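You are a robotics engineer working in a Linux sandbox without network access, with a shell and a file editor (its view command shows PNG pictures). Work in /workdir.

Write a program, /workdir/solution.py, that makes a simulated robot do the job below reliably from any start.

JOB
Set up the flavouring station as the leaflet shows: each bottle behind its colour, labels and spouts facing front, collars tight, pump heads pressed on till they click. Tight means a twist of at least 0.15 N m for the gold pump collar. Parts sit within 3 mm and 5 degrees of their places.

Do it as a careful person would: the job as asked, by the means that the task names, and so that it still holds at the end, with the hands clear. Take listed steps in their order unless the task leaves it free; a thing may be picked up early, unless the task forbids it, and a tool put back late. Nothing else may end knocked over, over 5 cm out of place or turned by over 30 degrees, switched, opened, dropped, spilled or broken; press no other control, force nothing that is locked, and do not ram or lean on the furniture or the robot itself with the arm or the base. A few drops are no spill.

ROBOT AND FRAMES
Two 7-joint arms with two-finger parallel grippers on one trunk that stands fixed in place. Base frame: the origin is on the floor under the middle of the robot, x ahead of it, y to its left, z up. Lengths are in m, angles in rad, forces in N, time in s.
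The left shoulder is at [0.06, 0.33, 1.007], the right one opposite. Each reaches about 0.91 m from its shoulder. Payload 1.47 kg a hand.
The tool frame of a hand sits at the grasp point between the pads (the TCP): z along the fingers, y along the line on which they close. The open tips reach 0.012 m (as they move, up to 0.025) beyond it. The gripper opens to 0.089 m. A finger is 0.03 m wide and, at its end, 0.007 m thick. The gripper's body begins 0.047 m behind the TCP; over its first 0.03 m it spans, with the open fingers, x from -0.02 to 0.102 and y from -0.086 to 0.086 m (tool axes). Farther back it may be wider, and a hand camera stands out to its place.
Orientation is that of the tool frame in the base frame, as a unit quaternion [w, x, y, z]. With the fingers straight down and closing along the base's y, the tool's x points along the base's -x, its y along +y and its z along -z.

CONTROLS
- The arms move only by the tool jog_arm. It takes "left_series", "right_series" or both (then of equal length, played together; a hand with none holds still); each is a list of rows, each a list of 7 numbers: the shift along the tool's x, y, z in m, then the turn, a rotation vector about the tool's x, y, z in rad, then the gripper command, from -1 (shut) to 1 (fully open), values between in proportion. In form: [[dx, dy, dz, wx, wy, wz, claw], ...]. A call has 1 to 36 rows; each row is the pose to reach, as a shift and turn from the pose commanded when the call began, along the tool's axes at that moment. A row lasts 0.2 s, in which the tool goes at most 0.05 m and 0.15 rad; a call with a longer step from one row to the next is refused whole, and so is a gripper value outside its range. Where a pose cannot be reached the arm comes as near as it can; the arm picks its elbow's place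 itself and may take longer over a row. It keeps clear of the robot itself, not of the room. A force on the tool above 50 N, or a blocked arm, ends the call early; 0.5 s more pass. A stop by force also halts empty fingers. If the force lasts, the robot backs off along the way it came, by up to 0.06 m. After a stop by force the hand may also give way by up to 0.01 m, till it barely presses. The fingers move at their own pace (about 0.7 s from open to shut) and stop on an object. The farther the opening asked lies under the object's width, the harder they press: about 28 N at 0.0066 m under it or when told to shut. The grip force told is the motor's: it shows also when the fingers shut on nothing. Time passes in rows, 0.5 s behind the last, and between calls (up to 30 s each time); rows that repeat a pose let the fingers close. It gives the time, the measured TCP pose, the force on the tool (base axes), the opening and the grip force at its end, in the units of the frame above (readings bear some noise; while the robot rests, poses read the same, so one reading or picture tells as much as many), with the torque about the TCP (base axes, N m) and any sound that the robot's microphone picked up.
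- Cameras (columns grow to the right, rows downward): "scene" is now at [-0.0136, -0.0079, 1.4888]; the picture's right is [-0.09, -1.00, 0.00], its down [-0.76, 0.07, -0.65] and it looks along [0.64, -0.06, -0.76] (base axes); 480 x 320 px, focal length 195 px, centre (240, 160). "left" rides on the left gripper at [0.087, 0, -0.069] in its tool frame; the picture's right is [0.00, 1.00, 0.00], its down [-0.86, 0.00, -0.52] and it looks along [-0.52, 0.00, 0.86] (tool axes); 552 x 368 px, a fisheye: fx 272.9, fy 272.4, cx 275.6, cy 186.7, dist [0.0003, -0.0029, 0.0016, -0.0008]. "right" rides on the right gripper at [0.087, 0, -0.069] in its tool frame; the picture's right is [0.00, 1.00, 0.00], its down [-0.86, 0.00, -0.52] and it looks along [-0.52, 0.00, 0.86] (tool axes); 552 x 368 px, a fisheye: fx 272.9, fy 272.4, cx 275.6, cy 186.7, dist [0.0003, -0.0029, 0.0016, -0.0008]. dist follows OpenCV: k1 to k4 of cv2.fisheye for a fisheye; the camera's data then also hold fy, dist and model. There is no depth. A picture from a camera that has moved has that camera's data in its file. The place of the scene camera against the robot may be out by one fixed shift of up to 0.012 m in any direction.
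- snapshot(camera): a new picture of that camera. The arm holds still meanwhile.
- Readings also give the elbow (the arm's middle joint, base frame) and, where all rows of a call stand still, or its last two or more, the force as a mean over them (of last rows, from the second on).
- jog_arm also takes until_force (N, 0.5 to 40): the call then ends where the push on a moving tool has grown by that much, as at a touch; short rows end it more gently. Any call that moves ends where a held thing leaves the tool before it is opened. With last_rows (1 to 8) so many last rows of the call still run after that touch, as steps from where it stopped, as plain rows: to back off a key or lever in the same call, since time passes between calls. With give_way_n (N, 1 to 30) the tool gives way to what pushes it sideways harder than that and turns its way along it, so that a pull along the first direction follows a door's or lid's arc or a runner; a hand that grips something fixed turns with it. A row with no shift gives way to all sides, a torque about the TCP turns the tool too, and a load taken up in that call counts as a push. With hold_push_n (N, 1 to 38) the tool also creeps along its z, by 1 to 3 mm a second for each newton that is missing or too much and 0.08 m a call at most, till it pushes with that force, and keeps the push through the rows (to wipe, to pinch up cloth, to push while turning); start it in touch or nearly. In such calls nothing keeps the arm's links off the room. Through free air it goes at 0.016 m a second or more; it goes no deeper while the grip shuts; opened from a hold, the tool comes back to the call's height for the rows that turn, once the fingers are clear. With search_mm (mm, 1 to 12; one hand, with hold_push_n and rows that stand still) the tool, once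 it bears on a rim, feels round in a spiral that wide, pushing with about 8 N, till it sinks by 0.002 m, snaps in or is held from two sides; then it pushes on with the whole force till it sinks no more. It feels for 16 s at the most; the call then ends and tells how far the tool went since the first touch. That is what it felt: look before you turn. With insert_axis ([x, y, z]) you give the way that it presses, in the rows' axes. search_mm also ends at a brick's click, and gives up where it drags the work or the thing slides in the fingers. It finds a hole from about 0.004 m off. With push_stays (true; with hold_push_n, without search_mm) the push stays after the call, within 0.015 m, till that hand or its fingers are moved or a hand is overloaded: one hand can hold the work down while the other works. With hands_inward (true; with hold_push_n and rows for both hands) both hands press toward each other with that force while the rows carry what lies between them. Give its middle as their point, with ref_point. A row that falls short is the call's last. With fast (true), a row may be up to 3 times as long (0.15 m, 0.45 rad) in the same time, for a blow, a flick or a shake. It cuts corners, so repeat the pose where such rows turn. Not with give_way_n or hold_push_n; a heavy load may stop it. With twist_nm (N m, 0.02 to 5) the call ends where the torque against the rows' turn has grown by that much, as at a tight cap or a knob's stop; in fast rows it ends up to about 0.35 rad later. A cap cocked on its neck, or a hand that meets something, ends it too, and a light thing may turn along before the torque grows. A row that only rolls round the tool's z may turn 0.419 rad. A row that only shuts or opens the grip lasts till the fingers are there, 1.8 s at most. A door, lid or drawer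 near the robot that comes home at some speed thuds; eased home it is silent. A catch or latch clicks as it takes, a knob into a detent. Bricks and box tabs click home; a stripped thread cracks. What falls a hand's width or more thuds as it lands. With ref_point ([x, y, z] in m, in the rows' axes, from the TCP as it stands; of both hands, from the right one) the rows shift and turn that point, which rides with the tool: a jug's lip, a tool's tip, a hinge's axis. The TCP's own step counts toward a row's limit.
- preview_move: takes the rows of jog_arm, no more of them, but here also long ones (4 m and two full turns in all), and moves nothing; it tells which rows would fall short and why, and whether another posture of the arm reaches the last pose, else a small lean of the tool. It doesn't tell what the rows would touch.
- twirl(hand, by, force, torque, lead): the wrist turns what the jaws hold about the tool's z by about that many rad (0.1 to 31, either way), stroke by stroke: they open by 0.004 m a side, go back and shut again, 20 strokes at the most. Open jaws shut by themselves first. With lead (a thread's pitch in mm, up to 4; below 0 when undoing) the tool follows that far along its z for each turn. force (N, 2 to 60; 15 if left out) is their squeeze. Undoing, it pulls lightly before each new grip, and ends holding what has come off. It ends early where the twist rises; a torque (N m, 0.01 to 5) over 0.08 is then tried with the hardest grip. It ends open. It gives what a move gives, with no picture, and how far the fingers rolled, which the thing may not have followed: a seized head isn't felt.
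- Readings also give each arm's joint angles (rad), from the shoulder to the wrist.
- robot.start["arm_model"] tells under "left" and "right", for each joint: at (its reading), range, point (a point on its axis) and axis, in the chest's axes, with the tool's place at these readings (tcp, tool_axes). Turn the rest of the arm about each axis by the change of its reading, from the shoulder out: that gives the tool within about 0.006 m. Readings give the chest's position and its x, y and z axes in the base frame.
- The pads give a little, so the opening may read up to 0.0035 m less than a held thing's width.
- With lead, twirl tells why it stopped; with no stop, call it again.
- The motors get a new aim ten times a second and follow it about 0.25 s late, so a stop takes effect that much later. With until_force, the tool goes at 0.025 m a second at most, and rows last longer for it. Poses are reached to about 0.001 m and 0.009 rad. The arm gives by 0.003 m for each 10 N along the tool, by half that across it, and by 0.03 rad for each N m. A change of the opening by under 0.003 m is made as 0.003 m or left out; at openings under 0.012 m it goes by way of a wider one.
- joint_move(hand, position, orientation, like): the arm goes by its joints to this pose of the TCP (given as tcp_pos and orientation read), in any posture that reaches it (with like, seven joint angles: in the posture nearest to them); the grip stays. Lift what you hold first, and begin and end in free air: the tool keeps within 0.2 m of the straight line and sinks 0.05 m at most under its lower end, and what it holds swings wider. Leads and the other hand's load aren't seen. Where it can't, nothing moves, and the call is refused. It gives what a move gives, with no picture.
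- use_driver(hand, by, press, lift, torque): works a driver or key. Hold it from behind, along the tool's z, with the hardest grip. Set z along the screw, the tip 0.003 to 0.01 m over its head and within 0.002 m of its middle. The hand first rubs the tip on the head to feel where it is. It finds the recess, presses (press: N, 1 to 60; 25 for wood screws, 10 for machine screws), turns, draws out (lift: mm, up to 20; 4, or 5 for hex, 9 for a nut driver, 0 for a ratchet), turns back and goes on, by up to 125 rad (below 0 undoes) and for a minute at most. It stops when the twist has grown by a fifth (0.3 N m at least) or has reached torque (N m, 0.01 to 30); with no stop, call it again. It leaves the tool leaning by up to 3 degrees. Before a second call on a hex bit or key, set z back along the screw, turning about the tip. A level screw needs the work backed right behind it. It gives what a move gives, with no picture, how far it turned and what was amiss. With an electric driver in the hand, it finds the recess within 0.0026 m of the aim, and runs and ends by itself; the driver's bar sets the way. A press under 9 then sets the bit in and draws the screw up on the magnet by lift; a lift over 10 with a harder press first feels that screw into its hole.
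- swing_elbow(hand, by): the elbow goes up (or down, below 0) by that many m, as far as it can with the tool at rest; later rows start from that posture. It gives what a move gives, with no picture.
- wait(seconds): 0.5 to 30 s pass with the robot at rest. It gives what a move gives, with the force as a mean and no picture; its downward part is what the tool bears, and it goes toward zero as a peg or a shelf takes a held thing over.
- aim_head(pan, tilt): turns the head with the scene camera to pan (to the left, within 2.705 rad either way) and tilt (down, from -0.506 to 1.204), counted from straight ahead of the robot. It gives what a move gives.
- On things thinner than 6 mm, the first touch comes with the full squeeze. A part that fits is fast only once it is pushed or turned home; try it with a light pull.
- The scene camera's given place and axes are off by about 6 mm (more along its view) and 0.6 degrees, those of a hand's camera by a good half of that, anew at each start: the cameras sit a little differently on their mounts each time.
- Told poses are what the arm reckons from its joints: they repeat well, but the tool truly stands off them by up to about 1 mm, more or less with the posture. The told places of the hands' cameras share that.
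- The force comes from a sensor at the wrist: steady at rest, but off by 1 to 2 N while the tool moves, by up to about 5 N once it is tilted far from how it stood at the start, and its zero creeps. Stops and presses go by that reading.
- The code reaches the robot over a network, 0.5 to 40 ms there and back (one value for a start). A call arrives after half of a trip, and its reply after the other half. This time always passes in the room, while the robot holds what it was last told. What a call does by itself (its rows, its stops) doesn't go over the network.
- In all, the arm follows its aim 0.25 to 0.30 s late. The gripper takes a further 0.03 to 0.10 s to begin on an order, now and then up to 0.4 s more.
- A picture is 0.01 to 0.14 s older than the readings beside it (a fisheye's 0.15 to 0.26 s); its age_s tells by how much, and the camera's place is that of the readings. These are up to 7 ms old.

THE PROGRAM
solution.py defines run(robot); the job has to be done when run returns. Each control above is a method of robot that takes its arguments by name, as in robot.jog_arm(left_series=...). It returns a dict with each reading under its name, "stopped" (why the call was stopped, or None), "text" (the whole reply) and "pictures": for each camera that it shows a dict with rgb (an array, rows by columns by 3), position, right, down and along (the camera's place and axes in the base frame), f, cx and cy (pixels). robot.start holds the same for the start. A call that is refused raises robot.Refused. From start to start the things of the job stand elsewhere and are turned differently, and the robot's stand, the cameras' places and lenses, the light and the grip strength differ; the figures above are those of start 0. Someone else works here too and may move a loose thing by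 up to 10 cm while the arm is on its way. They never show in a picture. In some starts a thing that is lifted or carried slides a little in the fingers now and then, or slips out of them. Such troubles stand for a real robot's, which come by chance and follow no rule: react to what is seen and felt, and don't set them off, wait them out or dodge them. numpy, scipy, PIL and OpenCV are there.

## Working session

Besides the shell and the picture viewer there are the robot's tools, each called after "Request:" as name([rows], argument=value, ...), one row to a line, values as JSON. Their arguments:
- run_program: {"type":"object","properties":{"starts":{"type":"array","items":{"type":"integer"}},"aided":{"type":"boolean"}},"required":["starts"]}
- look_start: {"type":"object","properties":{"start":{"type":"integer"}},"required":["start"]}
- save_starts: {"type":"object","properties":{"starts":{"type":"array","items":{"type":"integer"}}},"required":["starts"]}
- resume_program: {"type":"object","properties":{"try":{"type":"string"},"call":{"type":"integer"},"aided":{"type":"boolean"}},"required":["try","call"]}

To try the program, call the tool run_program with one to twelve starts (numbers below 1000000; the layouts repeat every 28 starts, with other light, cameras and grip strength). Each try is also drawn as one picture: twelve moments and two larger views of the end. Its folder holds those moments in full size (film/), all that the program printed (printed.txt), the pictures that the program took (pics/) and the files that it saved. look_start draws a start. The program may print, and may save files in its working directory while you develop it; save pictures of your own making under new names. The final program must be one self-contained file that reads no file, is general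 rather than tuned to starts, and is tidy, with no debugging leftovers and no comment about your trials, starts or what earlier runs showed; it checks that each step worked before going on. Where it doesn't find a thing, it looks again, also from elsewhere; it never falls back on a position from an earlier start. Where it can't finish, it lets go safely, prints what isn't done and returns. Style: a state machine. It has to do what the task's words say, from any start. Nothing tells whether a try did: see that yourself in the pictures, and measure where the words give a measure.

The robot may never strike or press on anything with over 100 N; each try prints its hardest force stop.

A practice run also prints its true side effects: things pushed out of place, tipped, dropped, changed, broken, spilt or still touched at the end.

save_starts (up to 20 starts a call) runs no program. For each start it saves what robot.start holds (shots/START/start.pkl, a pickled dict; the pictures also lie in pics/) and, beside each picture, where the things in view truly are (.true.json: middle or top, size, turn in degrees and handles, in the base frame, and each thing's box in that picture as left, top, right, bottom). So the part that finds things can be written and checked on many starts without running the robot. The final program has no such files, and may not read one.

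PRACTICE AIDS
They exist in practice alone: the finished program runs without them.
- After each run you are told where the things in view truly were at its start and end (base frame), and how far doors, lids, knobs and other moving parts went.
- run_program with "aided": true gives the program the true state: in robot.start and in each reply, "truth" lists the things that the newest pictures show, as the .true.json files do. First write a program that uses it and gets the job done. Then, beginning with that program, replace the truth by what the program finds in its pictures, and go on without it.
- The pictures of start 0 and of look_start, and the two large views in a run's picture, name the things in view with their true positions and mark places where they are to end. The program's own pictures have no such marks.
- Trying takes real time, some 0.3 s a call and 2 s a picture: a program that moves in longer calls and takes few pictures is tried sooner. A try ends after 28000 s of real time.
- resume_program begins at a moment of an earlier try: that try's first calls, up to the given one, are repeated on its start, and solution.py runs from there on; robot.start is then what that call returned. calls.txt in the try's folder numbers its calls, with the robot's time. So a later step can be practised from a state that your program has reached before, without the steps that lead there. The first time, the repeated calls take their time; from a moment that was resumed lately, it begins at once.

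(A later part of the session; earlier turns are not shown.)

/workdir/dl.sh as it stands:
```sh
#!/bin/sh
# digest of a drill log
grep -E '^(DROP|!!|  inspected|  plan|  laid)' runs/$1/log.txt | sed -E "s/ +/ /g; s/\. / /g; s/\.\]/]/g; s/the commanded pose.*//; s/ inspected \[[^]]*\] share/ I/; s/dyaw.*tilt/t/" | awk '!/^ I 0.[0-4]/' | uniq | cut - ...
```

Request:
run_program(starts=[124,125,126,127,128,129,130,131,132,133,134,135])

```text
start 124: the program ran to its end; ended at 1758 s after 1194 calls; force stops 0; side effects: none; picture: runs/023_start124/film.png
truly, at the start (base frame, m): oak syrup stand middle [0.74, 0.105, 0.773], turned -90.0 degrees; square caramel bottle middle [0.711, 0.528, 0.816], turned -89.0 degrees; square mint bottle middle [0.712, 0.452, 0.816], turned -89.0 degrees; square cherry bottle middle [0.713, 0.376, 0.816], turned -89.0 degrees; square blueberry bottle middle [0.714, 0.3, 0.816], turned -89.0 degrees; dip tube pump middle [0.718, -0.144, 0.829], turned -90.0 degrees; dip tube pump middle [0.718, -0.214, 0.829], turned -90.0 degrees; dip tube pump middle [0.718, -0.284, 0.829], turned -90.0 degrees; dip tube pump middle [0.718, -0.354, 0.829], turned -90.0 degrees; black drip pan middle [0.648, -0.249, 0.762], turned -90.0 degrees; steel drip grate middle [0.537, -0.221, 0.774], turned 80.0 degrees; gold pump collar middle [0.639, 0.527, 0.764], turned -89.0 degrees; gold pump collar middle [0.64, 0.451, 0.764], turned -89.0 degrees; gold pump collar middle [0.641, 0.375, 0.764], turned -89.0 degrees; gold pump collar middle [0.642, 0.299, 0.764], turned -89.0 degrees; black pump head middle [0.571, 0.526, 0.765], turned -89.0 degrees
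truly, at the end (base frame, m): oak syrup stand middle [0.74, 0.105, 0.773], turned -90.0 degrees; square caramel bottle middle [0.777, 0.203, 0.824], turned -90.0 degrees; square mint bottle middle [0.777, 0.137, 0.824], turned -90.0 degrees; square cherry bottle middle [0.777, 0.071, 0.824], turned -90.0 degrees; square blueberry bottle middle [0.777, 0.005, 0.824], turned -90.0 degrees; dip tube pump middle [0.777, 0.203, 0.849], turned -59.0 degrees; dip tube pump middle [0.777, 0.137, 0.849], turned -61.0 degrees; dip tube pump middle [0.777, 0.071, 0.849], turned -65.0 degrees; dip tube pump middle [0.777, 0.005, 0.849], turned -67.0 degrees; black drip pan middle [0.707, 0.106, 0.77], turned -90.0 degrees; steel drip grate middle [0.707, 0.106, 0.778], turned 90.0 degrees; gold pump collar middle [0.777, 0.203, 0.882], turned -123.0 degrees; gold pump collar middle [0.777, 0.137, 0.882], turned -122.0 degrees; gold pump collar middle [0.777, 0.071, 0.882], turned -122.0 degrees; gold pump collar middle [0.777, 0.005, 0.882], turned -112.0 degrees; black pump head middle [0.756, 0.203, 0.926], turned -91.0 degrees
1752 o 0.71 dz +1.8 yaw -1.2 | g 0.62 dz +1.7 yaw +0.4 | r 0.69 dz +1.1 yaw -0.9 | b 0.73 dz +1.9 yaw +2.0
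done 18 of 18 clock 1757.6

start 125: the program ran to its end; ended at 1832 s after 1249 calls; force stops 0; side effects: none; picture: runs/023_start125/film.png
truly, at the start (base frame, m): oak syrup stand middle [0.732, 0.056, 0.773], turned -90.0 degrees; square caramel bottle middle [0.702, 0.49, 0.816], turned -90.0 degrees; square mint bottle middle [0.702, 0.414, 0.816], turned -90.0 degrees; square cherry bottle middle [0.702, 0.338, 0.816], turned -90.0 degrees; square blueberry bottle middle [0.703, 0.262, 0.816], turned -90.0 degrees; dip tube pump middle [0.725, -0.145, 0.829], turned -90.0 degrees; dip tube pump middle [0.725, -0.215, 0.829], turned -90.0 degrees; dip tube pump middle [0.725, -0.285, 0.829], turned -90.0 degrees; dip tube pump middle [0.725, -0.355, 0.829], turned -90.0 degrees; black drip pan middle [0.655, -0.25, 0.762], turned -90.0 degrees; steel drip grate middle [0.535, -0.151, 0.768], turned 88.0 degrees; gold pump collar middle [0.63, 0.49, 0.764], turned -90.0 degrees; gold pump collar middle [0.63, 0.414, 0.764], turned -90.0 degrees; gold pump collar middle [0.63, 0.338, 0.764], turned -90.0 degrees; gold pump collar middle [0.631, 0.262, 0.764], turned -90.0 degrees; black pump head middle [0.562, 0.49, 0.765], turned -90.0 degrees
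truly, at the end (base frame, m): oak syrup stand middle [0.732, 0.056, 0.773], turned -90.0 degrees; square caramel bottle middle [0.77, 0.155, 0.824], turned -90.0 degrees; square mint bottle middle [0.77, 0.089, 0.824], turned -90.0 degrees; square cherry bottle middle [0.77, 0.023, 0.824], turned -90.0 degrees; square blueberry bottle middle [0.77, -0.043, 0.824], turned -90.0 degrees; dip tube pump middle [0.77, 0.155, 0.849], turned -72.0 degrees; dip tube pump middle [0.77, 0.089, 0.849], turned -72.0 degrees; dip tube pump middle [0.77, 0.023, 0.849], turned -69.0 degrees; dip tube pump middle [0.77, -0.043, 0.849], turned -69.0 degrees; black drip pan middle [0.699, 0.055, 0.77], turned -90.0 degrees; steel drip grate middle [0.699, 0.054, 0.778], turned 90.0 degrees; gold pump collar middle [0.77, 0.155, 0.882], turned -128.0 degrees; gold pump collar middle [0.77, 0.089, 0.882], turned -128.0 degrees; gold pump collar middle [0.77, 0.023, 0.882], turned -116.0 degrees; gold pump collar middle [0.77, -0.043, 0.882], turned -112.0 degrees; black pump head middle [0.749, 0.154, 0.925], turned -89.0 degrees
93 close_in: the drip pan has been moved
1827 o 0.77 dz +2.1 yaw +0.8 | g 0.67 dz +1.9 yaw -0.2 | r 0.68 dz +0.9 yaw -0.1 | b 0.86 dz +2.2 yaw +1.0
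done 18 of 18 clock 1831.8

start 126: the program ran to its end; ended at 1636 s after 1055 calls; force stops 0; side effects: none; picture: runs/023_start126/film.png
truly, at the start (base frame, m): oak syrup stand middle [0.64, 0.005, 0.773], turned -90.0 degrees; square caramel bottle middle [0.617, 0.424, 0.816], turned -90.0 degrees; square mint bottle middle [0.617, 0.348, 0.816], turned -90.0 degrees; square cherry bottle middle [0.617, 0.272, 0.816], turned -90.0 degrees; square blueberry bottle middle [0.617, 0.196, 0.816], turned -90.0 degrees; dip tube pump middle [0.617, -0.2, 0.829], turned -88.0 degrees; dip tube pump middle [0.619, -0.27, 0.829], turned -88.0 degrees; dip tube pump middle [0.621, -0.34, 0.829], turned -88.0 degrees; dip tube pump middle [0.624, -0.41, 0.829], turned -88.0 degrees; black drip pan middle [0.55, -0.307, 0.762], turned -88.0 degrees; steel drip grate middle [0.448, -0.234, 0.773], turned 85.0 degrees; gold pump collar middle [0.545, 0.424, 0.764], turned -90.0 degrees; gold pump collar middle [0.545, 0.348, 0.764], turned -90.0 degrees; gold pump collar middle [0.545, 0.272, 0.764], turned -90.0 degrees; gold pump collar middle [0.545, 0.196, 0.764], turned -90.0 degrees; black pump head middle [0.478, 0.424, 0.765], turned -90.0 degrees
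truly, at the end (base frame, m): oak syrup stand middle [0.64, 0.005, 0.773], turned -90.0 degrees; square caramel bottle middle [0.678, 0.103, 0.824], turned -90.0 degrees; square mint bottle middle [0.677, 0.038, 0.824], turned -90.0 degrees; square cherry bottle middle [0.678, -0.028, 0.824], turned -90.0 degrees; square blueberry bottle middle [0.677, -0.094, 0.824], turned -91.0 degrees; dip tube pump middle [0.678, 0.103, 0.849], turned -70.0 degrees; dip tube pump middle [0.677, 0.037, 0.849], turned -64.0 degrees; dip tube pump middle [0.678, -0.029, 0.849], turned -65.0 degrees; dip tube pump middle [0.677, -0.095, 0.849], turned -59.0 degrees; black drip pan middle [0.607, 0.005, 0.77], turned -90.0 degrees; steel drip grate middle [0.607, 0.004, 0.778], turned 90.0 degrees; gold pump collar middle [0.678, 0.103, 0.882], turned -128.0 degrees; gold pump collar middle [0.677, 0.038, 0.882], turned -121.0 degrees; gold pump collar middle [0.678, -0.028, 0.882], turned -127.0 degrees; gold pump collar middle [0.677, -0.094, 0.882], turned -122.0 degrees; black pump head middle [0.657, 0.103, 0.926], turned -90.0 degrees
1631 o 0.73 dz +2.2 yaw +0.3 | g 0.72 dz +1.7 yaw +0.8 | r 0.83 dz +1.8 yaw +1.1 | b 0.83 dz +1.4 yaw -0.7
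done 18 of 18 clock 1636.3

start 127: the program ran to its end; ended at 1723 s after 1125 calls; force stops 0; side effects: none; picture: runs/023_start127/film.png
truly, at the start (base frame, m): oak syrup stand middle [0.69, -0.045, 0.773], turned -90.0 degrees; square caramel bottle middle [0.646, 0.382, 0.816], turned -88.0 degrees; square mint bottle middle [0.648, 0.306, 0.816], turned -88.0 degrees; square cherry bottle middle [0.651, 0.23, 0.816], turned -88.0 degrees; square blueberry bottle middle [0.653, 0.154, 0.816], turned -88.0 degrees; dip tube pump middle [0.665, -0.251, 0.829], turned -91.0 degrees; dip tube pump middle [0.663, -0.321, 0.829], turned -91.0 degrees; dip tube pump middle [0.662, -0.391, 0.829], turned -91.0 degrees; dip tube pump middle [0.661, -0.461, 0.829], turned -91.0 degrees; black drip pan middle [0.593, -0.355, 0.762], turned -91.0 degrees; steel drip grate middle [0.515, -0.353, 0.773], turned -91.0 degrees; gold pump collar middle [0.574, 0.379, 0.764], turned -88.0 degrees; gold pump collar middle [0.576, 0.303, 0.764], turned -88.0 degrees; gold pump collar middle [0.579, 0.228, 0.764], turned -88.0 degrees; gold pump collar middle [0.581, 0.152, 0.764], turned -88.0 degrees; black pump head middle [0.507, 0.378, 0.765], turned -88.0 degrees
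truly, at the end (base frame, m): oak syrup stand middle [0.69, -0.045, 0.773], turned -90.0 degrees; square caramel bottle middle [0.728, 0.054, 0.824], turned -90.0 degrees; square mint bottle middle [0.728, -0.013, 0.824], turned -90.0 degrees; square cherry bottle middle [0.728, -0.078, 0.824], turned -90.0 degrees; square blueberry bottle middle [0.728, -0.144, 0.824], turned -91.0 degrees; dip tube pump middle [0.728, 0.054, 0.849], turned -67.0 degrees; dip tube pump middle [0.728, -0.013, 0.849], turned -64.0 degrees; dip tube pump middle [0.728, -0.078, 0.849], turned -68.0 degrees; dip tube pump middle [0.728, -0.144, 0.849], turned -67.0 degrees; black drip pan middle [0.657, -0.044, 0.77], turned -90.0 degrees; steel drip grate middle [0.657, -0.043, 0.778], turned -90.0 degrees; gold pump collar middle [0.728, 0.054, 0.882], turned -122.0 degrees; gold pump collar middle [0.728, -0.013, 0.882], turned -110.0 degrees; gold pump collar middle [0.728, -0.078, 0.882], turned -105.0 degrees; gold pump collar middle [0.728, -0.144, 0.882], turned -123.0 degrees; black pump head middle [0.706, 0.054, 0.925], turned -90.0 degrees
1719 o 0.69 dz +1.3 yaw -0.8 | g 0.78 dz +2.3 yaw +0.7 | r 0.75 dz +2.3 yaw -0.3 | b 0.81 dz +2.7 yaw -0.2
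done 18 of 18 clock 1723.3

start 128: the program ran to its end; ended at 2320 s after 1555 calls; force stops 0; side effects: none; picture: runs/023_start128/film.png
truly, at the start (base frame, m): oak syrup stand middle [0.74, -0.045, 0.773], turned -90.0 degrees; square caramel bottle middle [0.695, 0.395, 0.816], turned -88.0 degrees; square mint bottle middle [0.697, 0.319, 0.816], turned -88.0 degrees; square cherry bottle middle [0.699, 0.243, 0.816], turned -88.0 degrees; square blueberry bottle middle [0.701, 0.167, 0.816], turned -88.0 degrees; dip tube pump middle [0.707, -0.266, 0.829], turned -86.0 degrees; dip tube pump middle [0.711, -0.336, 0.829], turned -86.0 degrees; dip tube pump middle [0.716, -0.405, 0.829], turned -86.0 degrees; dip tube pump middle [0.72, -0.475, 0.829], turned -86.0 degrees; black drip pan middle [0.644, -0.375, 0.762], turned -86.0 degrees; steel drip grate middle [0.531, -0.477, 0.768], turned 91.0 degrees; gold pump collar middle [0.623, 0.393, 0.764], turned -88.0 degrees; gold pump collar middle [0.625, 0.317, 0.764], turned -88.0 degrees; gold pump collar middle [0.627, 0.241, 0.764], turned -88.0 degrees; gold pump collar middle [0.629, 0.165, 0.764], turned -88.0 degrees; black pump head middle [0.556, 0.391, 0.765], turned -88.0 degrees
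truly, at the end (base frame, m): oak syrup stand middle [0.739, -0.045, 0.773], turned -90.0 degrees; square caramel bottle middle [0.778, 0.053, 0.824], turned -90.0 degrees; square mint bottle middle [0.777, -0.013, 0.824], turned -90.0 degrees; square cherry bottle middle [0.777, -0.078, 0.824], turned -90.0 degrees; square blueberry bottle middle [0.777, -0.144, 0.824], turned -90.0 degrees; dip tube pump middle [0.778, 0.053, 0.849], turned -63.0 degrees; dip tube pump middle [0.777, -0.013, 0.849], turned -67.0 degrees; dip tube pump middle [0.777, -0.079, 0.849], turned -62.0 degrees; dip tube pump middle [0.777, -0.144, 0.849], turned -52.0 degrees; black drip pan middle [0.707, -0.044, 0.77], turned -90.0 degrees; steel drip grate middle [0.706, -0.043, 0.778], turned 90.0 degrees; gold pump collar middle [0.778, 0.053, 0.882], turned -124.0 degrees; gold pump collar middle [0.777, -0.013, 0.882], turned -114.0 degrees; gold pump collar middle [0.777, -0.078, 0.882], turned -104.0 degrees; gold pump collar middle [0.777, -0.144, 0.882], turned -119.0 degrees; black pump head middle [0.757, 0.053, 0.926], turned -90.0 degrees
1710 grasp: the fingers met something on the way to the head
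1764 grasp: the fingers met something on the way to the head
1820 grasp: the fingers met something on the way to the head
1877 pick_up: the fingers met something on the way to the head
1942 pick_up: the fingers met something on the way to the head
2144 locate: the head is not where it was
2214 locate: the head is not where it was
2315 o 0.69 dz -0.5 yaw -0.5 | g 0.76 dz +3.1 yaw +0.6 | r 0.80 dz +3.0 yaw -0.5 | b 0.77 dz +2.3 yaw -0.2
done 18 of 18 clock 2320.4

start 129: the program ran to its end; ended at 1828 s after 1216 calls; force stops 0; side effects: none; picture: runs/023_start129/film.png
truly, at the start (base frame, m): oak syrup stand middle [0.74, 0.055, 0.773], turned -90.0 degrees; square caramel bottle middle [0.717, 0.474, 0.816], turned -90.0 degrees; square mint bottle middle [0.717, 0.398, 0.816], turned -90.0 degrees; square cherry bottle middle [0.717, 0.322, 0.816], turned -90.0 degrees; square blueberry bottle middle [0.717, 0.246, 0.816], turned -90.0 degrees; dip tube pump middle [0.705, -0.159, 0.829], turned -91.0 degrees; dip tube pump middle [0.704, -0.229, 0.829], turned -91.0 degrees; dip tube pump middle [0.703, -0.299, 0.829], turned -91.0 degrees; dip tube pump middle [0.702, -0.369, 0.829], turned -91.0 degrees; black drip pan middle [0.634, -0.263, 0.762], turned -91.0 degrees; steel drip grate middle [0.556, -0.262, 0.773], turned -91.0 degrees; gold pump collar middle [0.645, 0.474, 0.764], turned -90.0 degrees; gold pump collar middle [0.645, 0.398, 0.764], turned -90.0 degrees; gold pump collar middle [0.645, 0.322, 0.764], turned -90.0 degrees; gold pump collar middle [0.645, 0.246, 0.764], turned -90.0 degrees; black pump head middle [0.578, 0.474, 0.765], turned -90.0 degrees
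truly, at the end (base frame, m): oak syrup stand middle [0.74, 0.055, 0.773], turned -90.0 degrees; square caramel bottle middle [0.778, 0.153, 0.824], turned -90.0 degrees; square mint bottle middle [0.778, 0.088, 0.824], turned -90.0 degrees; square cherry bottle middle [0.778, 0.021, 0.824], turned -90.0 degrees; square blueberry bottle middle [0.778, -0.045, 0.824], turned -90.0 degrees; dip tube pump middle [0.778, 0.154, 0.849], turned -68.0 degrees; dip tube pump middle [0.778, 0.087, 0.849], turned -71.0 degrees; dip tube pump middle [0.778, 0.021, 0.849], turned -73.0 degrees; dip tube pump middle [0.778, -0.044, 0.849], turned -64.0 degrees; black drip pan middle [0.707, 0.056, 0.77], turned -90.0 degrees; steel drip grate middle [0.706, 0.056, 0.778], turned -90.0 degrees; gold pump collar middle [0.778, 0.153, 0.882], turned -126.0 degrees; gold pump collar middle [0.778, 0.088, 0.882], turned -121.0 degrees; gold pump collar middle [0.778, 0.021, 0.882], turned -116.0 degrees; gold pump collar middle [0.778, -0.045, 0.882], turned -107.0 degrees; black pump head middle [0.757, 0.154, 0.926], turned -90.0 degrees
1823 o 0.71 dz +3.1 yaw +0.6 | g 0.65 dz +1.9 yaw +0.0 | r 0.64 dz +1.8 yaw +1.6 | b 0.65 dz +1.2 yaw +0.5
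done 18 of 18 clock 1828.1

start 130: the program ran to its end; ended at 1771 s after 1160 calls; force stops 0; side effects: none; picture: runs/023_start130/film.png
truly, at the start (base frame, m): oak syrup stand middle [0.64, 0.055, 0.773], turned -90.0 degrees; square caramel bottle middle [0.61, 0.482, 0.816], turned -91.0 degrees; square mint bottle middle [0.608, 0.406, 0.816], turned -91.0 degrees; square cherry bottle middle [0.606, 0.33, 0.816], turned -91.0 degrees; square blueberry bottle middle [0.604, 0.254, 0.816], turned -91.0 degrees; dip tube pump middle [0.614, -0.159, 0.829], turned -93.0 degrees; dip tube pump middle [0.61, -0.229, 0.829], turned -93.0 degrees; dip tube pump middle [0.607, -0.299, 0.829], turned -93.0 degrees; dip tube pump middle [0.603, -0.369, 0.829], turned -93.0 degrees; black drip pan middle [0.539, -0.26, 0.762], turned -93.0 degrees; steel drip grate middle [0.448, -0.213, 0.773], turned 72.0 degrees; gold pump collar middle [0.538, 0.484, 0.764], turned -91.0 degrees; gold pump collar middle [0.536, 0.408, 0.764], turned -91.0 degrees; gold pump collar middle [0.534, 0.332, 0.764], turned -91.0 degrees; gold pump collar middle [0.532, 0.256, 0.764], turned -91.0 degrees; black pump head middle [0.47, 0.485, 0.765], turned -91.0 degrees
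truly, at the end (base frame, m): oak syrup stand middle [0.64, 0.055, 0.773], turned -90.0 degrees; square caramel bottle middle [0.678, 0.154, 0.824], turned -90.0 degrees; square mint bottle middle [0.677, 0.088, 0.824], turned -90.0 degrees; square cherry bottle middle [0.677, 0.022, 0.824], turned -90.0 degrees; square blueberry bottle middle [0.678, -0.044, 0.824], turned -91.0 degrees; dip tube pump middle [0.678, 0.153, 0.849], turned -63.0 degrees; dip tube pump middle [0.677, 0.087, 0.849], turned -77.0 degrees; dip tube pump middle [0.677, 0.022, 0.849], turned -69.0 degrees; dip tube pump middle [0.678, -0.044, 0.849], turned -63.0 degrees; black drip pan middle [0.607, 0.056, 0.77], turned -90.0 degrees; steel drip grate middle [0.606, 0.055, 0.778], turned 90.0 degrees; gold pump collar middle [0.678, 0.154, 0.882], turned -127.0 degrees; gold pump collar middle [0.677, 0.088, 0.882], turned -132.0 degrees; gold pump collar middle [0.677, 0.022, 0.882], turned -123.0 degrees; gold pump collar middle [0.678, -0.044, 0.882], turned -123.0 degrees; black pump head middle [0.657, 0.153, 0.925], turned -90.0 degrees
161 tuck: the drip pan does not go into its place
1668 close_in: the head has been moved
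1766 o 0.64 dz +1.3 yaw -0.4 | g 0.70 dz +1.5 yaw +0.9 | r 0.62 dz +1.6 yaw +1.6 | b 0.84 dz +2.2 yaw +0.9
done 18 of 18 clock 1770.6

start 131: the program ran to its end; ended at 1890 s after 1299 calls; force stops 0; side effects: none; picture: runs/023_start131/film.png
truly, at the start (base frame, m): oak syrup stand middle [0.74, -0.044, 0.773], turned -92.0 degrees; square caramel bottle middle [0.693, 0.406, 0.816], turned -90.0 degrees; square mint bottle middle [0.694, 0.33, 0.816], turned -90.0 degrees; square cherry bottle middle [0.694, 0.254, 0.816], turned -90.0 degrees; square blueberry bottle middle [0.694, 0.178, 0.816], turned -90.0 degrees; dip tube pump middle [0.706, -0.266, 0.829], turned -90.0 degrees; dip tube pump middle [0.706, -0.336, 0.829], turned -90.0 degrees; dip tube pump middle [0.706, -0.406, 0.829], turned -90.0 degrees; dip tube pump middle [0.706, -0.476, 0.829], turned -90.0 degrees; black drip pan middle [0.636, -0.371, 0.762], turned -90.0 degrees; steel drip grate middle [0.567, -0.346, 0.77], turned -90.0 degrees; gold pump collar middle [0.621, 0.406, 0.764], turned -90.0 degrees; gold pump collar middle [0.622, 0.33, 0.764], turned -90.0 degrees; gold pump collar middle [0.622, 0.254, 0.764], turned -90.0 degrees; gold pump collar middle [0.622, 0.178, 0.764], turned -90.0 degrees; black pump head middle [0.554, 0.405, 0.765], turned -90.0 degrees
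truly, at the end (base frame, m): oak syrup stand middle [0.74, -0.044, 0.773], turned -92.0 degrees; square caramel bottle middle [0.781, 0.053, 0.824], turned -92.0 degrees; square mint bottle middle [0.779, -0.013, 0.824], turned -92.0 degrees; square cherry bottle middle [0.777, -0.079, 0.824], turned -92.0 degrees; square blueberry bottle middle [0.774, -0.144, 0.824], turned -92.0 degrees; dip tube pump middle [0.781, 0.054, 0.849], turned -69.0 degrees; dip tube pump middle [0.779, -0.013, 0.849], turned -68.0 degrees; dip tube pump middle [0.777, -0.079, 0.849], turned -63.0 degrees; dip tube pump middle [0.774, -0.144, 0.849], turned -61.0 degrees; black drip pan middle [0.707, -0.044, 0.77], turned -92.0 degrees; steel drip grate middle [0.707, -0.045, 0.778], turned -92.0 degrees; gold pump collar middle [0.781, 0.053, 0.882], turned -136.0 degrees; gold pump collar middle [0.779, -0.013, 0.882], turned -119.0 degrees; gold pump collar middle [0.777, -0.079, 0.882], turned -109.0 degrees; gold pump collar middle [0.774, -0.144, 0.882], turned -124.0 degrees; black pump head middle [0.76, 0.054, 0.926], turned -91.0 degrees
1884 o 0.71 dz +1.4 yaw -2.1 | g 0.73 dz +2.6 yaw -1.5 | r 0.76 dz +2.4 yaw -0.5 | b 0.79 dz +1.6 yaw -2.6
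done 18 of 18 clock 1890.2

start 132: the program ran to its end; ended at 1707 s after 1123 calls; force stops 0; side effects: none; picture: runs/023_start132/film.png
truly, at the start (base frame, m): oak syrup stand middle [0.69, 0.005, 0.773], turned -90.0 degrees; square caramel bottle middle [0.667, 0.424, 0.816], turned -90.0 degrees; square mint bottle middle [0.667, 0.348, 0.816], turned -90.0 degrees; square cherry bottle middle [0.667, 0.272, 0.816], turned -90.0 degrees; square blueberry bottle middle [0.667, 0.196, 0.816], turned -90.0 degrees; dip tube pump middle [0.675, -0.195, 0.829], turned -90.0 degrees; dip tube pump middle [0.675, -0.265, 0.829], turned -90.0 degrees; dip tube pump middle [0.675, -0.335, 0.829], turned -90.0 degrees; dip tube pump middle [0.675, -0.405, 0.829], turned -90.0 degrees; black drip pan middle [0.605, -0.3, 0.762], turned -90.0 degrees; steel drip grate middle [0.511, -0.254, 0.774], turned -100.0 degrees; gold pump collar middle [0.595, 0.424, 0.764], turned -90.0 degrees; gold pump collar middle [0.595, 0.348, 0.764], turned -90.0 degrees; gold pump collar middle [0.595, 0.272, 0.764], turned -90.0 degrees; gold pump collar middle [0.595, 0.196, 0.764], turned -90.0 degrees; black pump head middle [0.528, 0.424, 0.765], turned -90.0 degrees
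truly, at the end (base frame, m): oak syrup stand middle [0.69, 0.005, 0.773], turned -90.0 degrees; square caramel bottle middle [0.728, 0.103, 0.824], turned -90.0 degrees; square mint bottle middle [0.728, 0.037, 0.824], turned -90.0 degrees; square cherry bottle middle [0.728, -0.028, 0.824], turned -90.0 degrees; square blueberry bottle middle [0.728, -0.094, 0.824], turned -90.0 degrees; dip tube pump middle [0.728, 0.104, 0.849], turned -66.0 degrees; dip tube pump middle [0.727, 0.038, 0.849], turned -67.0 degrees; dip tube pump middle [0.727, -0.029, 0.849], turned -63.0 degrees; dip tube pump middle [0.727, -0.094, 0.849], turned -63.0 degrees; black drip pan middle [0.657, 0.006, 0.77], turned -90.0 degrees; steel drip grate middle [0.656, 0.007, 0.778], turned -90.0 degrees; gold pump collar middle [0.728, 0.103, 0.882], turned -129.0 degrees; gold pump collar middle [0.728, 0.037, 0.882], turned -107.0 degrees; gold pump collar middle [0.728, -0.028, 0.882], turned -113.0 degrees; gold pump collar middle [0.728, -0.094, 0.882], turned -103.0 degrees; black pump head middle [0.706, 0.104, 0.925], turned -91.0 degrees
1702 o 0.70 dz +1.2 yaw -0.9 | g 0.67 dz +2.0 yaw -0.2 | r 0.82 dz +2.4 yaw +0.3 | b 0.81 dz +2.1 yaw +0.4
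done 18 of 18 clock 1707.1

start 133: the program ran to its end; ended at 1903 s after 1253 calls; force stops 0; side effects: none; picture: runs/023_start133/film.png
truly, at the start (base frame, m): oak syrup stand middle [0.74, -0.045, 0.773], turned -90.0 degrees; square caramel bottle middle [0.717, 0.374, 0.816], turned -90.0 degrees; square mint bottle middle [0.717, 0.298, 0.816], turned -90.0 degrees; square cherry bottle middle [0.717, 0.222, 0.816], turned -90.0 degrees; square blueberry bottle middle [0.717, 0.146, 0.816], turned -90.0 degrees; dip tube pump middle [0.715, -0.269, 0.829], turned -93.0 degrees; dip tube pump middle [0.712, -0.339, 0.829], turned -93.0 degrees; dip tube pump middle [0.708, -0.409, 0.829], turned -93.0 degrees; dip tube pump middle [0.705, -0.479, 0.829], turned -93.0 degrees; black drip pan middle [0.64, -0.371, 0.762], turned -93.0 degrees; steel drip grate middle [0.562, -0.368, 0.773], turned -93.0 degrees; gold pump collar middle [0.645, 0.374, 0.764], turned -90.0 degrees; gold pump collar middle [0.645, 0.298, 0.764], turned -90.0 degrees; gold pump collar middle [0.645, 0.222, 0.764], turned -90.0 degrees; gold pump collar middle [0.645, 0.146, 0.764], turned -90.0 degrees; black pump head middle [0.578, 0.374, 0.765], turned -90.0 degrees
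truly, at the end (base frame, m): oak syrup stand middle [0.74, -0.045, 0.773], turned -90.0 degrees; square caramel bottle middle [0.778, 0.053, 0.824], turned -90.0 degrees; square mint bottle middle [0.778, -0.013, 0.824], turned -90.0 degrees; square cherry bottle middle [0.778, -0.079, 0.824], turned -90.0 degrees; square blueberry bottle middle [0.778, -0.144, 0.824], turned -91.0 degrees; dip tube pump middle [0.778, 0.053, 0.849], turned -69.0 degrees; dip tube pump middle [0.778, -0.012, 0.849], turned -68.0 degrees; dip tube pump middle [0.779, -0.079, 0.849], turned -69.0 degrees; dip tube pump middle [0.778, -0.144, 0.849], turned -64.0 degrees; black drip pan middle [0.707, -0.046, 0.77], turned -90.0 degrees; steel drip grate middle [0.707, -0.047, 0.778], turned -90.0 degrees; gold pump collar middle [0.778, 0.053, 0.882], turned -122.0 degrees; gold pump collar middle [0.778, -0.013, 0.882], turned -112.0 degrees; gold pump collar middle [0.778, -0.079, 0.882], turned -106.0 degrees; gold pump collar middle [0.778, -0.144, 0.882], turned -123.0 degrees; black pump head middle [0.757, 0.053, 0.926], turned -90.0 degrees
1898 o 0.77 dz +1.6 yaw -1.1 | g 0.75 dz +2.4 yaw -0.1 | r 0.83 dz +1.8 yaw +1.1 | b 0.82 dz +2.1 yaw -0.5
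done 18 of 18 clock 1902.8

start 134: the program ran to its end; ended at 1656 s after 1062 calls; force stops 0; side effects: none; picture: runs/023_start134/film.png
truly, at the start (base frame, m): oak syrup stand middle [0.64, 0.005, 0.773], turned -90.0 degrees; square caramel bottle middle [0.599, 0.441, 0.816], turned -87.0 degrees; square mint bottle middle [0.603, 0.365, 0.816], turned -87.0 degrees; square cherry bottle middle [0.607, 0.289, 0.816], turned -87.0 degrees; square blueberry bottle middle [0.611, 0.214, 0.816], turned -87.0 degrees; dip tube pump middle [0.625, -0.208, 0.829], turned -90.0 degrees; dip tube pump middle [0.624, -0.278, 0.829], turned -90.0 degrees; dip tube pump middle [0.624, -0.348, 0.829], turned -90.0 degrees; dip tube pump middle [0.623, -0.418, 0.829], turned -90.0 degrees; black drip pan middle [0.554, -0.312, 0.762], turned -90.0 degrees; steel drip grate middle [0.476, -0.312, 0.773], turned -90.0 degrees; gold pump collar middle [0.527, 0.437, 0.764], turned -87.0 degrees; gold pump collar middle [0.531, 0.362, 0.764], turned -87.0 degrees; gold pump collar middle [0.535, 0.286, 0.764], turned -87.0 degrees; gold pump collar middle [0.539, 0.21, 0.764], turned -87.0 degrees; black pump head middle [0.46, 0.434, 0.765], turned -87.0 degrees
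truly, at the end (base frame, m): oak syrup stand middle [0.639, 0.005, 0.773], turned -90.0 degrees; square caramel bottle middle [0.677, 0.103, 0.824], turned -90.0 degrees; square mint bottle middle [0.677, 0.037, 0.824], turned -90.0 degrees; square cherry bottle middle [0.676, -0.028, 0.824], turned -91.0 degrees; square blueberry bottle middle [0.676, -0.095, 0.824], turned -90.0 degrees; dip tube pump middle [0.677, 0.103, 0.849], turned -66.0 degrees; dip tube pump middle [0.677, 0.038, 0.849], turned -67.0 degrees; dip tube pump middle [0.676, -0.029, 0.849], turned -64.0 degrees; dip tube pump middle [0.676, -0.094, 0.849], turned -61.0 degrees; black drip pan middle [0.606, 0.006, 0.77], turned -90.0 degrees; steel drip grate middle [0.605, 0.007, 0.778], turned -90.0 degrees; gold pump collar middle [0.677, 0.103, 0.882], turned -131.0 degrees; gold pump collar middle [0.677, 0.037, 0.882], turned -126.0 degrees; gold pump collar middle [0.676, -0.028, 0.882], turned -125.0 degrees; gold pump collar middle [0.676, -0.095, 0.882], turned -121.0 degrees; black pump head middle [0.656, 0.103, 0.925], turned -90.0 degrees
1651 o 0.68 dz +0.2 yaw -0.7 | g 0.67 dz +0.4 yaw -1.2 | r 0.79 dz +2.7 yaw +0.1 | b 0.83 dz +2.1 yaw +0.2
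done 18 of 18 clock 1656.0

start 135: the program ran to its end; ended at 1669 s after 1062 calls; force stops 0; side effects: none; picture: runs/023_start135/film.png
truly, at the start (base frame, m): oak syrup stand middle [0.69, 0.105, 0.773], turned -90.0 degrees; square caramel bottle middle [0.652, 0.543, 0.816], turned -91.0 degrees; square mint bottle middle [0.65, 0.467, 0.816], turned -91.0 degrees; square cherry bottle middle [0.648, 0.391, 0.816], turned -91.0 degrees; square blueberry bottle middle [0.646, 0.315, 0.816], turned -91.0 degrees; dip tube pump middle [0.673, -0.113, 0.829], turned -92.0 degrees; dip tube pump middle [0.67, -0.183, 0.829], turned -92.0 degrees; dip tube pump middle [0.667, -0.253, 0.829], turned -92.0 degrees; dip tube pump middle [0.665, -0.323, 0.829], turned -92.0 degrees; black drip pan middle [0.599, -0.215, 0.762], turned -92.0 degrees; steel drip grate middle [0.51, -0.246, 0.774], turned -105.0 degrees; gold pump collar middle [0.58, 0.545, 0.764], turned -91.0 degrees; gold pump collar middle [0.578, 0.469, 0.764], turned -91.0 degrees; gold pump collar middle [0.576, 0.393, 0.764], turned -91.0 degrees; gold pump collar middle [0.574, 0.317, 0.764], turned -91.0 degrees; black pump head middle [0.512, 0.546, 0.765], turned -91.0 degrees
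truly, at the end (base frame, m): oak syrup stand middle [0.69, 0.105, 0.773], turned -90.0 degrees; square caramel bottle middle [0.728, 0.204, 0.824], turned -90.0 degrees; square mint bottle middle [0.727, 0.137, 0.824], turned -90.0 degrees; square cherry bottle middle [0.727, 0.071, 0.824], turned -90.0 degrees; square blueberry bottle middle [0.727, 0.005, 0.824], turned -90.0 degrees; dip tube pump middle [0.728, 0.203, 0.849], turned -68.0 degrees; dip tube pump middle [0.727, 0.137, 0.849], turned -67.0 degrees; dip tube pump middle [0.727, 0.071, 0.849], turned -68.0 degrees; dip tube pump middle [0.727, 0.005, 0.849], turned -66.0 degrees; black drip pan middle [0.657, 0.104, 0.77], turned -90.0 degrees; steel drip grate middle [0.658, 0.103, 0.778], turned -90.0 degrees; gold pump collar middle [0.728, 0.204, 0.882], turned -128.0 degrees; gold pump collar middle [0.727, 0.137, 0.882], turned -128.0 degrees; gold pump collar middle [0.727, 0.071, 0.882], turned -124.0 degrees; gold pump collar middle [0.727, 0.005, 0.882], turned -119.0 degrees; black pump head middle [0.707, 0.204, 0.926], turned -91.0 degrees
1663 o 0.69 dz +2.4 yaw -1.0 | g 0.63 dz +2.2 yaw +0.2 | r 0.69 dz +1.9 yaw -0.5 | b 0.87 dz +2.1 yaw +1.0
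done 18 of 18 clock 1668.6
```

```bash
cd /workdir; ./dl.sh 023_start128 | cut -c1-200 | head -120
```

```text
!! grasp: the fingers met something on the way to the head
 I 0.81 at [-158.4 285.5 15.2] z [ 4 -5 100] x [100 4 -4] -
!! grasp: the fingers met something on the way to the head
 I 0.80 at [-157.6 285.7 16.4] z [ 5 -6 100] x [100 4 -4] -
!! grasp: the fingers met something on the way to the head
 I 0.82 at [-157.1 286.1 15.8] z [ 5 -12 99] x [100 5 -4] -
 plan left w 24 yaw 3 tilt 15 -> yaw 0 tilt 15 lean 2 heading -0
!! pick_up: the fingers met something on the way to the head
 I 0.83 at [-157 285.8 15.6] z [ 5 -9 100] x [100 4 -4] -
 plan left w 24 yaw 2 tilt 45 -> yaw 0 tilt 45 lean 2 heading -0
!! pick_up: the fingers met something on the way to the head
 I 0.71 at [-126.4 317.3 16.7] z [ 6 -13 99] x [94 33 -2] -
 I 0.82 at [-156.9 285.9 15 ] z [ 5 -10 99] x [100 4 -4] -
 plan right w 67 yaw 93 tilt 35 -> yaw 80 tilt 27 lean 2 heading -10
 laid lean 2 heading -10 foot 1.9
 I 0.88 at [-120.8 -2.4 11.9] z [ 3 -2 100] x [ 98 -19 -3] -
!! locate: the head is not where it was
!! o 0.69 dz -0.5 yaw -0.5 | g 0.76 dz +3.1 yaw +0.6 | r 0.80 dz +3.0 yaw -0.5 | b 0.77 dz +2.3 yaw -0.2
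```

```bash
cd /workdir && cat a9.py lg.sh dl.sh | cut -c1-240; grep -n "!!" runs/023_start128/log.txt
```

```text
# show inspect pictures: a9.py run  (lists)  | a9.py run i j k (shows)
from dev import *
import sys,re
run=sys.argv[1]; P=loadrun(run)
if len(sys.argv)==2:
    last=None
    for l in open('runs/%s/log.txt'%run):
        m=re.search(r'pic (\d+)',l)
        if m: last=int(m[1])
        if l.startswith('DROP'): print('\n'+l.strip()[:30],end=': ')
        m=re.search(r'inspected .* share (\S+) at \[([^\]]*)\]',l)
        if m: print('%d=%s%s'%(last-1,m[1],np.array(m[2].split(),float).round().astype(int).tolist()),end=' ')
    print()
else:
    cv2.imwrite('v/a.png',grid([bgr(P[int(i)]) for i in sys.argv[2:]],3))
#!/bin/sh
# lg.sh run from-pattern nlines
sed -E "s/(left|right) joints allow[^]]*\]//; s/stopped in row [0-9]+ \((left|right) hand\)=.*//; s/ +/ /g; s/'//g" runs/$1/log.txt | awk -v p="$2" -v k="${4:-1}" '$0~p{c++} c>=k' | head -${3:-40} | cut -c1-${W:-200}
#!/bin/sh
# digest of a drill log
grep -E '^(DROP|!!|  inspected|  plan|  laid)' runs/$1/log.txt | sed -E "s/ +/ /g; s/\. / /g; s/\.\]/]/g; s/the commanded pose.*//; s/ inspected \[[^]]*\] share/ I/; s/dyaw.*tilt/t/" | awk '!/^ I 0.[0-4]/' | uniq | cut -c1-${W:-150} | sed -
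1483:!! grasp: the fingers met something on the way to the head
1540:!! grasp: the fingers met something on the way to the head
1597:!! grasp: the fingers met something on the way to the head
1643:!! pick_up: the fingers met something on the way to the head
1691:!! pick_up: the fingers met something on the way to the head
1857:!! locate: the head is not where it was
1940:!! locate: the head is not where it was
2057:!! o 0.69 dz -0.5 yaw -0.5 | g 0.76 dz +3.1 yaw +0.6 | r 0.80 dz +3.0 yaw -0.5 | b 0.77 dz +2.3 yaw -0.2
```

```bash
cd /workdir && sed -n '1455,1500p' runs/023_start128/log.txt | sed -E "s/(left|right) joints allow[^]]*\]//; s/ +/ /g" | cut -c1-170; grep -n "known" runs/023_start128/log.txt | cut -c1-300
```

```text
 #1118 1686.8 jog_ r n=2 [ 773.8 -144.9 947.5] F [-0.6 -0.7 0.6] T 0.09 -0.06 0.03 op 38.4 J [ 0.3 0.7 -0. 1.3 0. 0.7 -0. ] 
 #1119 1688.4 jog_ r n=5 [ 773.4 -144.8 998. ] F [-0.5 -0.8 0.4] T 0.11 -0.06 0.02 op 38.4 J [ 0.3 0.6 -0. 1.2 0. 0.8 -0. ] 
CHOOSE ('head', 'red')
LOCATE ('head', 'red')
 #1120 1690.3 join r n=0 [ 684.7 -203.9 1019.2] F [-0.7 -0.8 0.4] T 0.11 -0.09 0.02 op 38.4 J [ 0.2 0.2 -0. 1.8 0. 0.7 -0. ] 
 #1121 1691.4 join r n=0 [ 596.6 -262.6 1039.2] F [-0.4 -0.4 0.5] T 0.07 -0.04 0.01 op 38.4 J [ 0.2 -0.1 -0.1 2.1 -0. 0.7 -0. ] 
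 #1122 1692.7 join r n=0 [ 508. -321.4 1059.6] F [-0.1 -1.1 0.4] T 0.15 -0.01 0.05 op 38.4 J [ 0. -0.4 -0. 2.3 0. 0.8 -0.1] 
 #1123 1694.6 join r n=0 [ 420.5 -379.4 1079.9] F [-0.2 -0.8 0.6] T 0.11 0.00 0.04 op 38.4 J [-0.1 -0.7 -0.1 2.5 0. 1. -0.2] 
 #1124 1696.7 join l n=0 [467.9 317.5 962.8] F [1.3 0.8 0.4] T -0.10 0.22 -0.06 op 48.3 J [ 0. -0.5 -0. 2.6 0.1 0.6 -0.1] 
 #1125 1698.7 join l n=0 [516. 255.5 846.3] F [1.1 0.7 0.5] T -0.09 0.20 -0.04 op 48.3 J [ 0.1 0. 0.1 2.6 0.1 0.2 -0.1] 
 #1126 1699.6 join l n=0 [515.7 255.6 826.6] F [1. 0.8 0.7] T -0.11 0.19 -0.06 op 48.3 J [ 0.1 0.1 0.1 2.6 0.1 0.2 -0.1] 
 #1127 1700.7 jog_ l n=2 [515.7 255.6 826.6] F [0.9 0.8 0.6] T -0.10 0.18 -0.05 op 38.4 J [ 0.1 0.1 0.1 2.6 0.1 0.2 -0.1] 
 #1128 1701.5 jog_ l n=1 [515.7 255.6 826.7] F [0.9 0.8 0.6] T -0.11 0.18 -0.04 op 38.4 J [ 0.1 0.1 0.1 2.6 0.1 0.2 -0.1] 
 #1129 pic 81
 share 0.87
 part head - left tilt 45 yaw -15
CLOSE_IN ('head', 'red')
 #1130 1702.7 join l n=0 [542.9 250.5 821.8] F [1.2 1. 0.6] T -0.10 0.21 -0.09 op 38.4 J [-0.2 0.2 0.3 2.6 0.1 -0.2 -0.2] 
 #1131 1703.9 join l n=0 [570.6 243.2 816.8] F [1.6 0.9 0.3] T -0.11 0.23 -0.11 op 38.4 J [ 0.1 0.4 0.1 2.6 -0.1 -0.6 -0. ] 
 #1132 1704.7 jog_ l n=1 [570.3 243.1 816.6] F [1.4 0.9 0.3] T -0.09 0.22 -0.12 op 38.4 J [ 0.1 0.4 0.1 2.6 -0.1 -0.6 -0. ] 
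 #1133 pic 82
 share 0.98
 seen -
GRASP ('head', 'red')
 #1134 1706.7 jog_ l n=3 [570.2 242.1 812.4] F [1.6 0.8 0.5] T -0.08 0.25 -0.11 op 38.4 J [ 0.1 0.4 0.1 2.6 -0.1 -0.6 -0. ] 
 #1135 1707.6 jog_ l n=2 [570.7 242.8 812.2] F [1.7 0.9 0.3] T -0.08 0.25 -0.11 op 38.4 J [ 0. 0.4 0.1 2.6 -0.1 -0.6 -0. ] 
 #1136 1708.6 jog_ l n=2 [570.6 242.5 812.3] F [1.7 0.6 0.5] T -0.06 0.27 -0.08 op 38.4 J [ 0.1 0.4 0.1 2.6 -0.1 -0.6 -0. ] 
 #1137 1710.2 jog_ l n=7 {'until_force': 6} [570.3 242.2 800.6] F [1.4 0.7 0.7] T -0.06 0.24 -0.09 op 38.4 J [ 0.1 0.4 0.1 2.6 -0.1 -0.7 -0. ] stopped in row stopped in r
!! grasp: the fingers met something on the way to the head
RECOVER ('head', 'red')
 #1138 1711.2 jog_ l n=2 [570.4 242.1 800.6] F [1.5 0.7 0.6] T -0.07 0.24 -0.11 op 38.4 J [ 0.1 0.4 0.1 2.6 -0.1 -0.7 -0. ] 
 #1139 1712.7 jog_ l n=5 [570.6 243.2 849.9] F [1.4 0.7 0.5] T -0.07 0.24 -0.09 op 38.4 J [ 0. 0.2 0.1 2.6 -0.1 -0.5 0. ] 
CHECK_STAND ('head', 'red')
 #1140 1714.7 join l n=0 [612. 120. 899.8] F [2. 0.9 0.7] T -0.07 0.32 -0.16 op 38.4 J [ 0.3 0.2 0. 2.4 0.1 -0.2 -0.1] 
 #1141 1716.0 join l n=0 [653.9 -5.4 949. ] F [1.1 0.4 0.4] T -0.05 0.19 -0.11 op 38.4 J [ 0.5 0.4 0. 2. -0. 0. -0. ] 
 #1142 1718.2 jog_ l n=2 [653.9 -5.3 949. ] F [1.5 1. 0.4] T -0.09 0.24 -0.16 op 88.9 J [ 0.5 0.4 0. 2. -0. 0. -0. ] 
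 #1143 1718.9 jog_ l n=1 [653.8 -5.4 948.9] F [1.4 0.8 0.5] T -0.07 0.24 -0.14 op 88.9 J [ 0.5 0.4 0. 2. -0. 0. -0. ] 
 #1144 pic 83
 share 0.93
 stand -
SEEK ('head', 'red')
 #1145 1720.2 join l n=0 [613. 81.1 952.8] F [1.4 0.7 0.7] T -0.07 0.26 -0.11 op 88.9 J [ 0.4 0.2 0.1 2.2 0.1 0.1 -0.1] 
 #1146 1722.0 join l n=0 [572.4 167. 956.3] F [1.4 0.7 0.5] T -0.07 0.24 -0.10 op 88.9 J [ 0.3 -0.1 0. 2.4 0.2 0.2 -0.2] 
 #1147 1723.0 join l n=0 [531.7 252.3 959.3] F [1.3 0.7 0.5] T -0.07 0.22 -0.09 op 88.9 J [ 0.2 -0.2 -0.1 2.6 0.2 0.3 -0.2] 
 #1148 1723.9 join l n=0 [491. 338.7 962.9] F [1.2 0.9 0.6] T -0.12 0.22 -0.07 op 88.9 J [ 0.1 -0.4 -0.2 2.6 0.1 0.4 -0.3] 
 #1149 1725.7 jog_ l n=2 [491.5 339.1 963. ] F [1.2 0.7 0.5] T -0.08 0.21 -0.06 op 88.9 J [ 0.1 -0.4 -0.2 2.6 0.1 0.4 -0.3] 
53:  known [('pump', [706.0, -266.0]), ('pump', [711.0, -336.0]), ('pump', [720.0, -476.0]), ('pump', [716.0, -406.0])]
61:  known [('blue b', [700.0, 167.0]), ('red bo', [698.0, 243.0]), ('green ', [696.0, 319.0]), ('orange', [694.0, 395.0])]
71:  known [('collar', [624.0, 394.0]), ('collar', [626.0, 318.0]), ('collar', [629.0, 241.0]), ('head', [581.0, 241.0]), ('head', [579.0, 316.0]), ('head', [577.0, 393.0]), ('head', [583.0, 164.0]), ('collar', [630.0, 166.0])]
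83:  known [('drip p', [644.0, -374.0])]
168:  known [('grate', [533.0, -480.0])]
1876:  known [('head', [577.0, 393.0]), ('head', [617.0, 273.0])]
1961:  known [('head', [582.0, 394.0])]
```

```bash
cd /workdir && sed -n '1476,1484p;1530,1541p;1635,1644p;1683,1692p' runs/023_start128/log.txt | sed -E "s/(left|right) joints allow[^]]*\]//; s/ +/ /g" | cut -c1-420; grep -n "^  *1137\|^1137" runs/023_start128/calls.txt | cut -c1-700; grep -h -o "stopped in row [0-9]* ([a-z]* hand)=.\{0,60\}" runs/02[0-3]_*/log.txt | sed -E 's/[0-9.]+/N/g' | sort | uniq -c | sort -rn | head -20
```

```text
 share 0.98
 seen -
GRASP ('head', 'red')
 #1134 1706.7 jog_ l n=3 [570.2 242.1 812.4] F [1.6 0.8 0.5] T -0.08 0.25 -0.11 op 38.4 J [ 0.1 0.4 0.1 2.6 -0.1 -0.6 -0. ] 
 #1135 1707.6 jog_ l n=2 [570.7 242.8 812.2] F [1.7 0.9 0.3] T -0.08 0.25 -0.11 op 38.4 J [ 0. 0.4 0.1 2.6 -0.1 -0.6 -0. ] 
 #1136 1708.6 jog_ l n=2 [570.6 242.5 812.3] F [1.7 0.6 0.5] T -0.06 0.27 -0.08 op 38.4 J [ 0.1 0.4 0.1 2.6 -0.1 -0.6 -0. ] 
 #1137 1710.2 jog_ l n=7 {'until_force': 6} [570.3 242.2 800.6] F [1.4 0.7 0.7] T -0.06 0.24 -0.09 op 38.4 J [ 0.1 0.4 0.1 2.6 -0.1 -0.7 -0. ] stopped in row stopped in row 6 (left hand)=the force on the tool changed by as much as was asked; the commanded pose now lies on the row's line, as far along as the tool got
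!! grasp: the fingers met something on the way to the head
RECOVER ('head', 'red')
CLOSE_IN ('head', 'red')
 #1171 1759.0 join l n=0 [543.7 248.9 821.9] F [1. 0.7 0.7] T -0.09 0.20 -0.08 op 37.6 J [-0.1 0.2 0.2 2.6 0. -0.2 -0.1] 
 #1172 1760.2 join l n=0 [572.1 241.8 816.7] F [1.3 0.6 0.6] T -0.06 0.23 -0.10 op 37.6 J [ 0. 0.4 0.1 2.6 -0.1 -0.6 -0. ] 
 #1173 1760.9 jog_ l n=1 [571.6 241.8 816.3] F [1.4 0.7 0.5] T -0.08 0.24 -0.10 op 37.6 J [ 0.1 0.4 0.1 2.6 -0.1 -0.6 -0. ] 
 #1174 pic 89
 share 0.97
 seen -
GRASP ('head', 'red')
 #1175 1762.1 jog_ l n=3 [570.6 242. 812.5] F [1.4 0.7 0.4] T -0.08 0.24 -0.09 op 37.6 J [ 0.1 0.4 0.1 2.6 -0.1 -0.6 -0. ] 
 #1176 1763.8 jog_ l n=7 {'until_force': 6} [570.6 242.1 799.6] F [-0.1 0.8 2.5] T -0.07 0.23 -0.11 op 37.6 J [ 0.1 0.4 0.1 2.6 -0.1 -0.7 -0. ] stopped in row stopped in row 6 (left hand)=the force on the tool changed by as much as was asked; the commanded pose now lies on the row's line, as far along as the tool got
!! grasp: the fingers met something on the way to the head
RECOVER ('head', 'red')
PICK_UP ('head', 'red')
 plan left w 24 yaw 3 tilt 15 -> yaw 0 tilt 15 lean 2 heading -0
 #1244 1870.7 join l n=0 [584.1 240.8 836.7] F [1.4 0.9 1. ] T -0.15 0.23 -0.04 op 88.9 J [ 0.2 0.3 -0. 2.2 -0.1 0.4 0.3] 
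 #1245 1871.5 join l n=0 [583.8 241.6 833.9] F [1.1 0.7 0.9] T -0.11 0.21 -0.03 op 88.9 J [ 0.2 0.3 -0. 2.2 -0.1 0.4 0.3] 
 #1246 1872.8 jog_ l n=2 [583.8 241.6 834. ] F [1.1 0.9 0.9] T -0.14 0.20 -0.03 op 37.6 J [ 0.2 0.3 -0. 2.2 -0.1 0.4 0.3] 
 #1247 1874.0 jog_ l n=3 [583.4 241.2 814.4] F [1.1 0.9 0.9] T -0.14 0.19 -0.03 op 37.6 J [ 0.2 0.3 -0. 2.2 -0.1 0.4 0.3] 
 #1248 1876.2 jog_ l n=10 {'until_force': 5} [583.9 240.6 797.3] F [0.6 0.8 2.2] T -0.14 0.24 -0.02 op 37.6 J [ 0.2 0.3 -0. 2.2 -0.1 0.3 0.4] stopped in row stopped in row 9 (left hand)=the force on the tool changed by as much as was asked; the commanded pose now lies on the row's line, as far along as the tool got
 #1249 1877.2 jog_ l n=2 [583.9 240.5 797.4] F [0.8 0.8 2.3] T -0.12 0.22 -0.03 op 37.6 J [ 0.2 0.3 -0. 2.2 -0.1 0.3 0.4] 
!! pick_up: the fingers met something on the way to the head
RECOVER ('head', 'red')
 #1278 1932.6 join l n=0 [551.6 208.6 864.8] F [1.5 0.8 0.6] T -0.11 0.26 -0.07 op 88.5 J [ 1. 0.1 -0.8 2.5 -0.3 -0. 0.4] 
 #1279 1934.0 join l n=0 [559.8 219.8 856.1] F [1.5 0.9 0.5] T -0.13 0.23 -0.08 op 88.5 J [ 1.1 0.2 -0.8 2.6 0.2 -0.2 0.1] 
 #1280 1935.3 join l n=0 [574.8 241. 839. ] F [1.4 0.6 0.3] T -0.07 0.21 -0.04 op 88.5 J [ 0.6 0.3 -0.2 2.6 0.5 -0.5 -0.1] 
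 #1281 1936.1 join l n=0 [574.9 240.6 833.5] F [1.6 0.6 0.3] T -0.07 0.24 -0.04 op 88.5 J [ 0.6 0.3 -0.2 2.6 0.4 -0.5 -0. ] 
 #1282 1937.9 jog_ l n=2 [574.9 240.7 833.5] F [1.5 0.6 0.3] T -0.08 0.22 -0.05 op 38.0 J [ 0.6 0.3 -0.2 2.6 0.4 -0.5 -0. ] 
 #1283 1939.0 jog_ l n=3 [574.3 240.5 814.1] F [1.6 0.4 0.5] T -0.06 0.25 -0.03 op 38.0 J [ 0.5 0.4 -0.2 2.6 0.4 -0.6 0. ] 
 #1284 1941.3 jog_ l n=10 {'until_force': 5} [575. 240.6 797.1] F [0.9 0.5 2.1] T -0.06 0.24 -0.04 op 38.0 J [ 0.5 0.5 -0.2 2.5 0.4 -0.6 0. ] stopped in row stopped in row 9 (left hand)=the force on the tool changed by as much as was asked; the commanded pose now lies on the row's line, as far along as the tool got
 #1285 1942.3 jog_ l n=2 [575. 240.7 797.1] F [1. 0.5 2.2] T -0.04 0.24 -0.04 op 38.0 J [ 0.5 0.5 -0.2 2.5 0.4 -0.6 0. ] 
!! pick_up: the fingers met something on the way to the head
RECOVER ('head', 'red')
1137:1137 1710.2 s jog_arm
    550 stopped in row N (left hand)=the force on the tool changed by as much as was asked; the c
    280 stopped in row N (right hand)=the force on the tool changed by as much as was asked; the c
     90 stopped in row N (left hand)=the torque grew by the amount asked; the commanded pose is n
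     60 stopped in row N (right hand)=the torque grew by the amount asked; the commanded pose is n
      1 stopped in row N (right hand)=the force on the tool passed its limit at N N (the readings
      1 stopped in row N (left hand)=the held thing left the tool; the commanded pose is now the 
```

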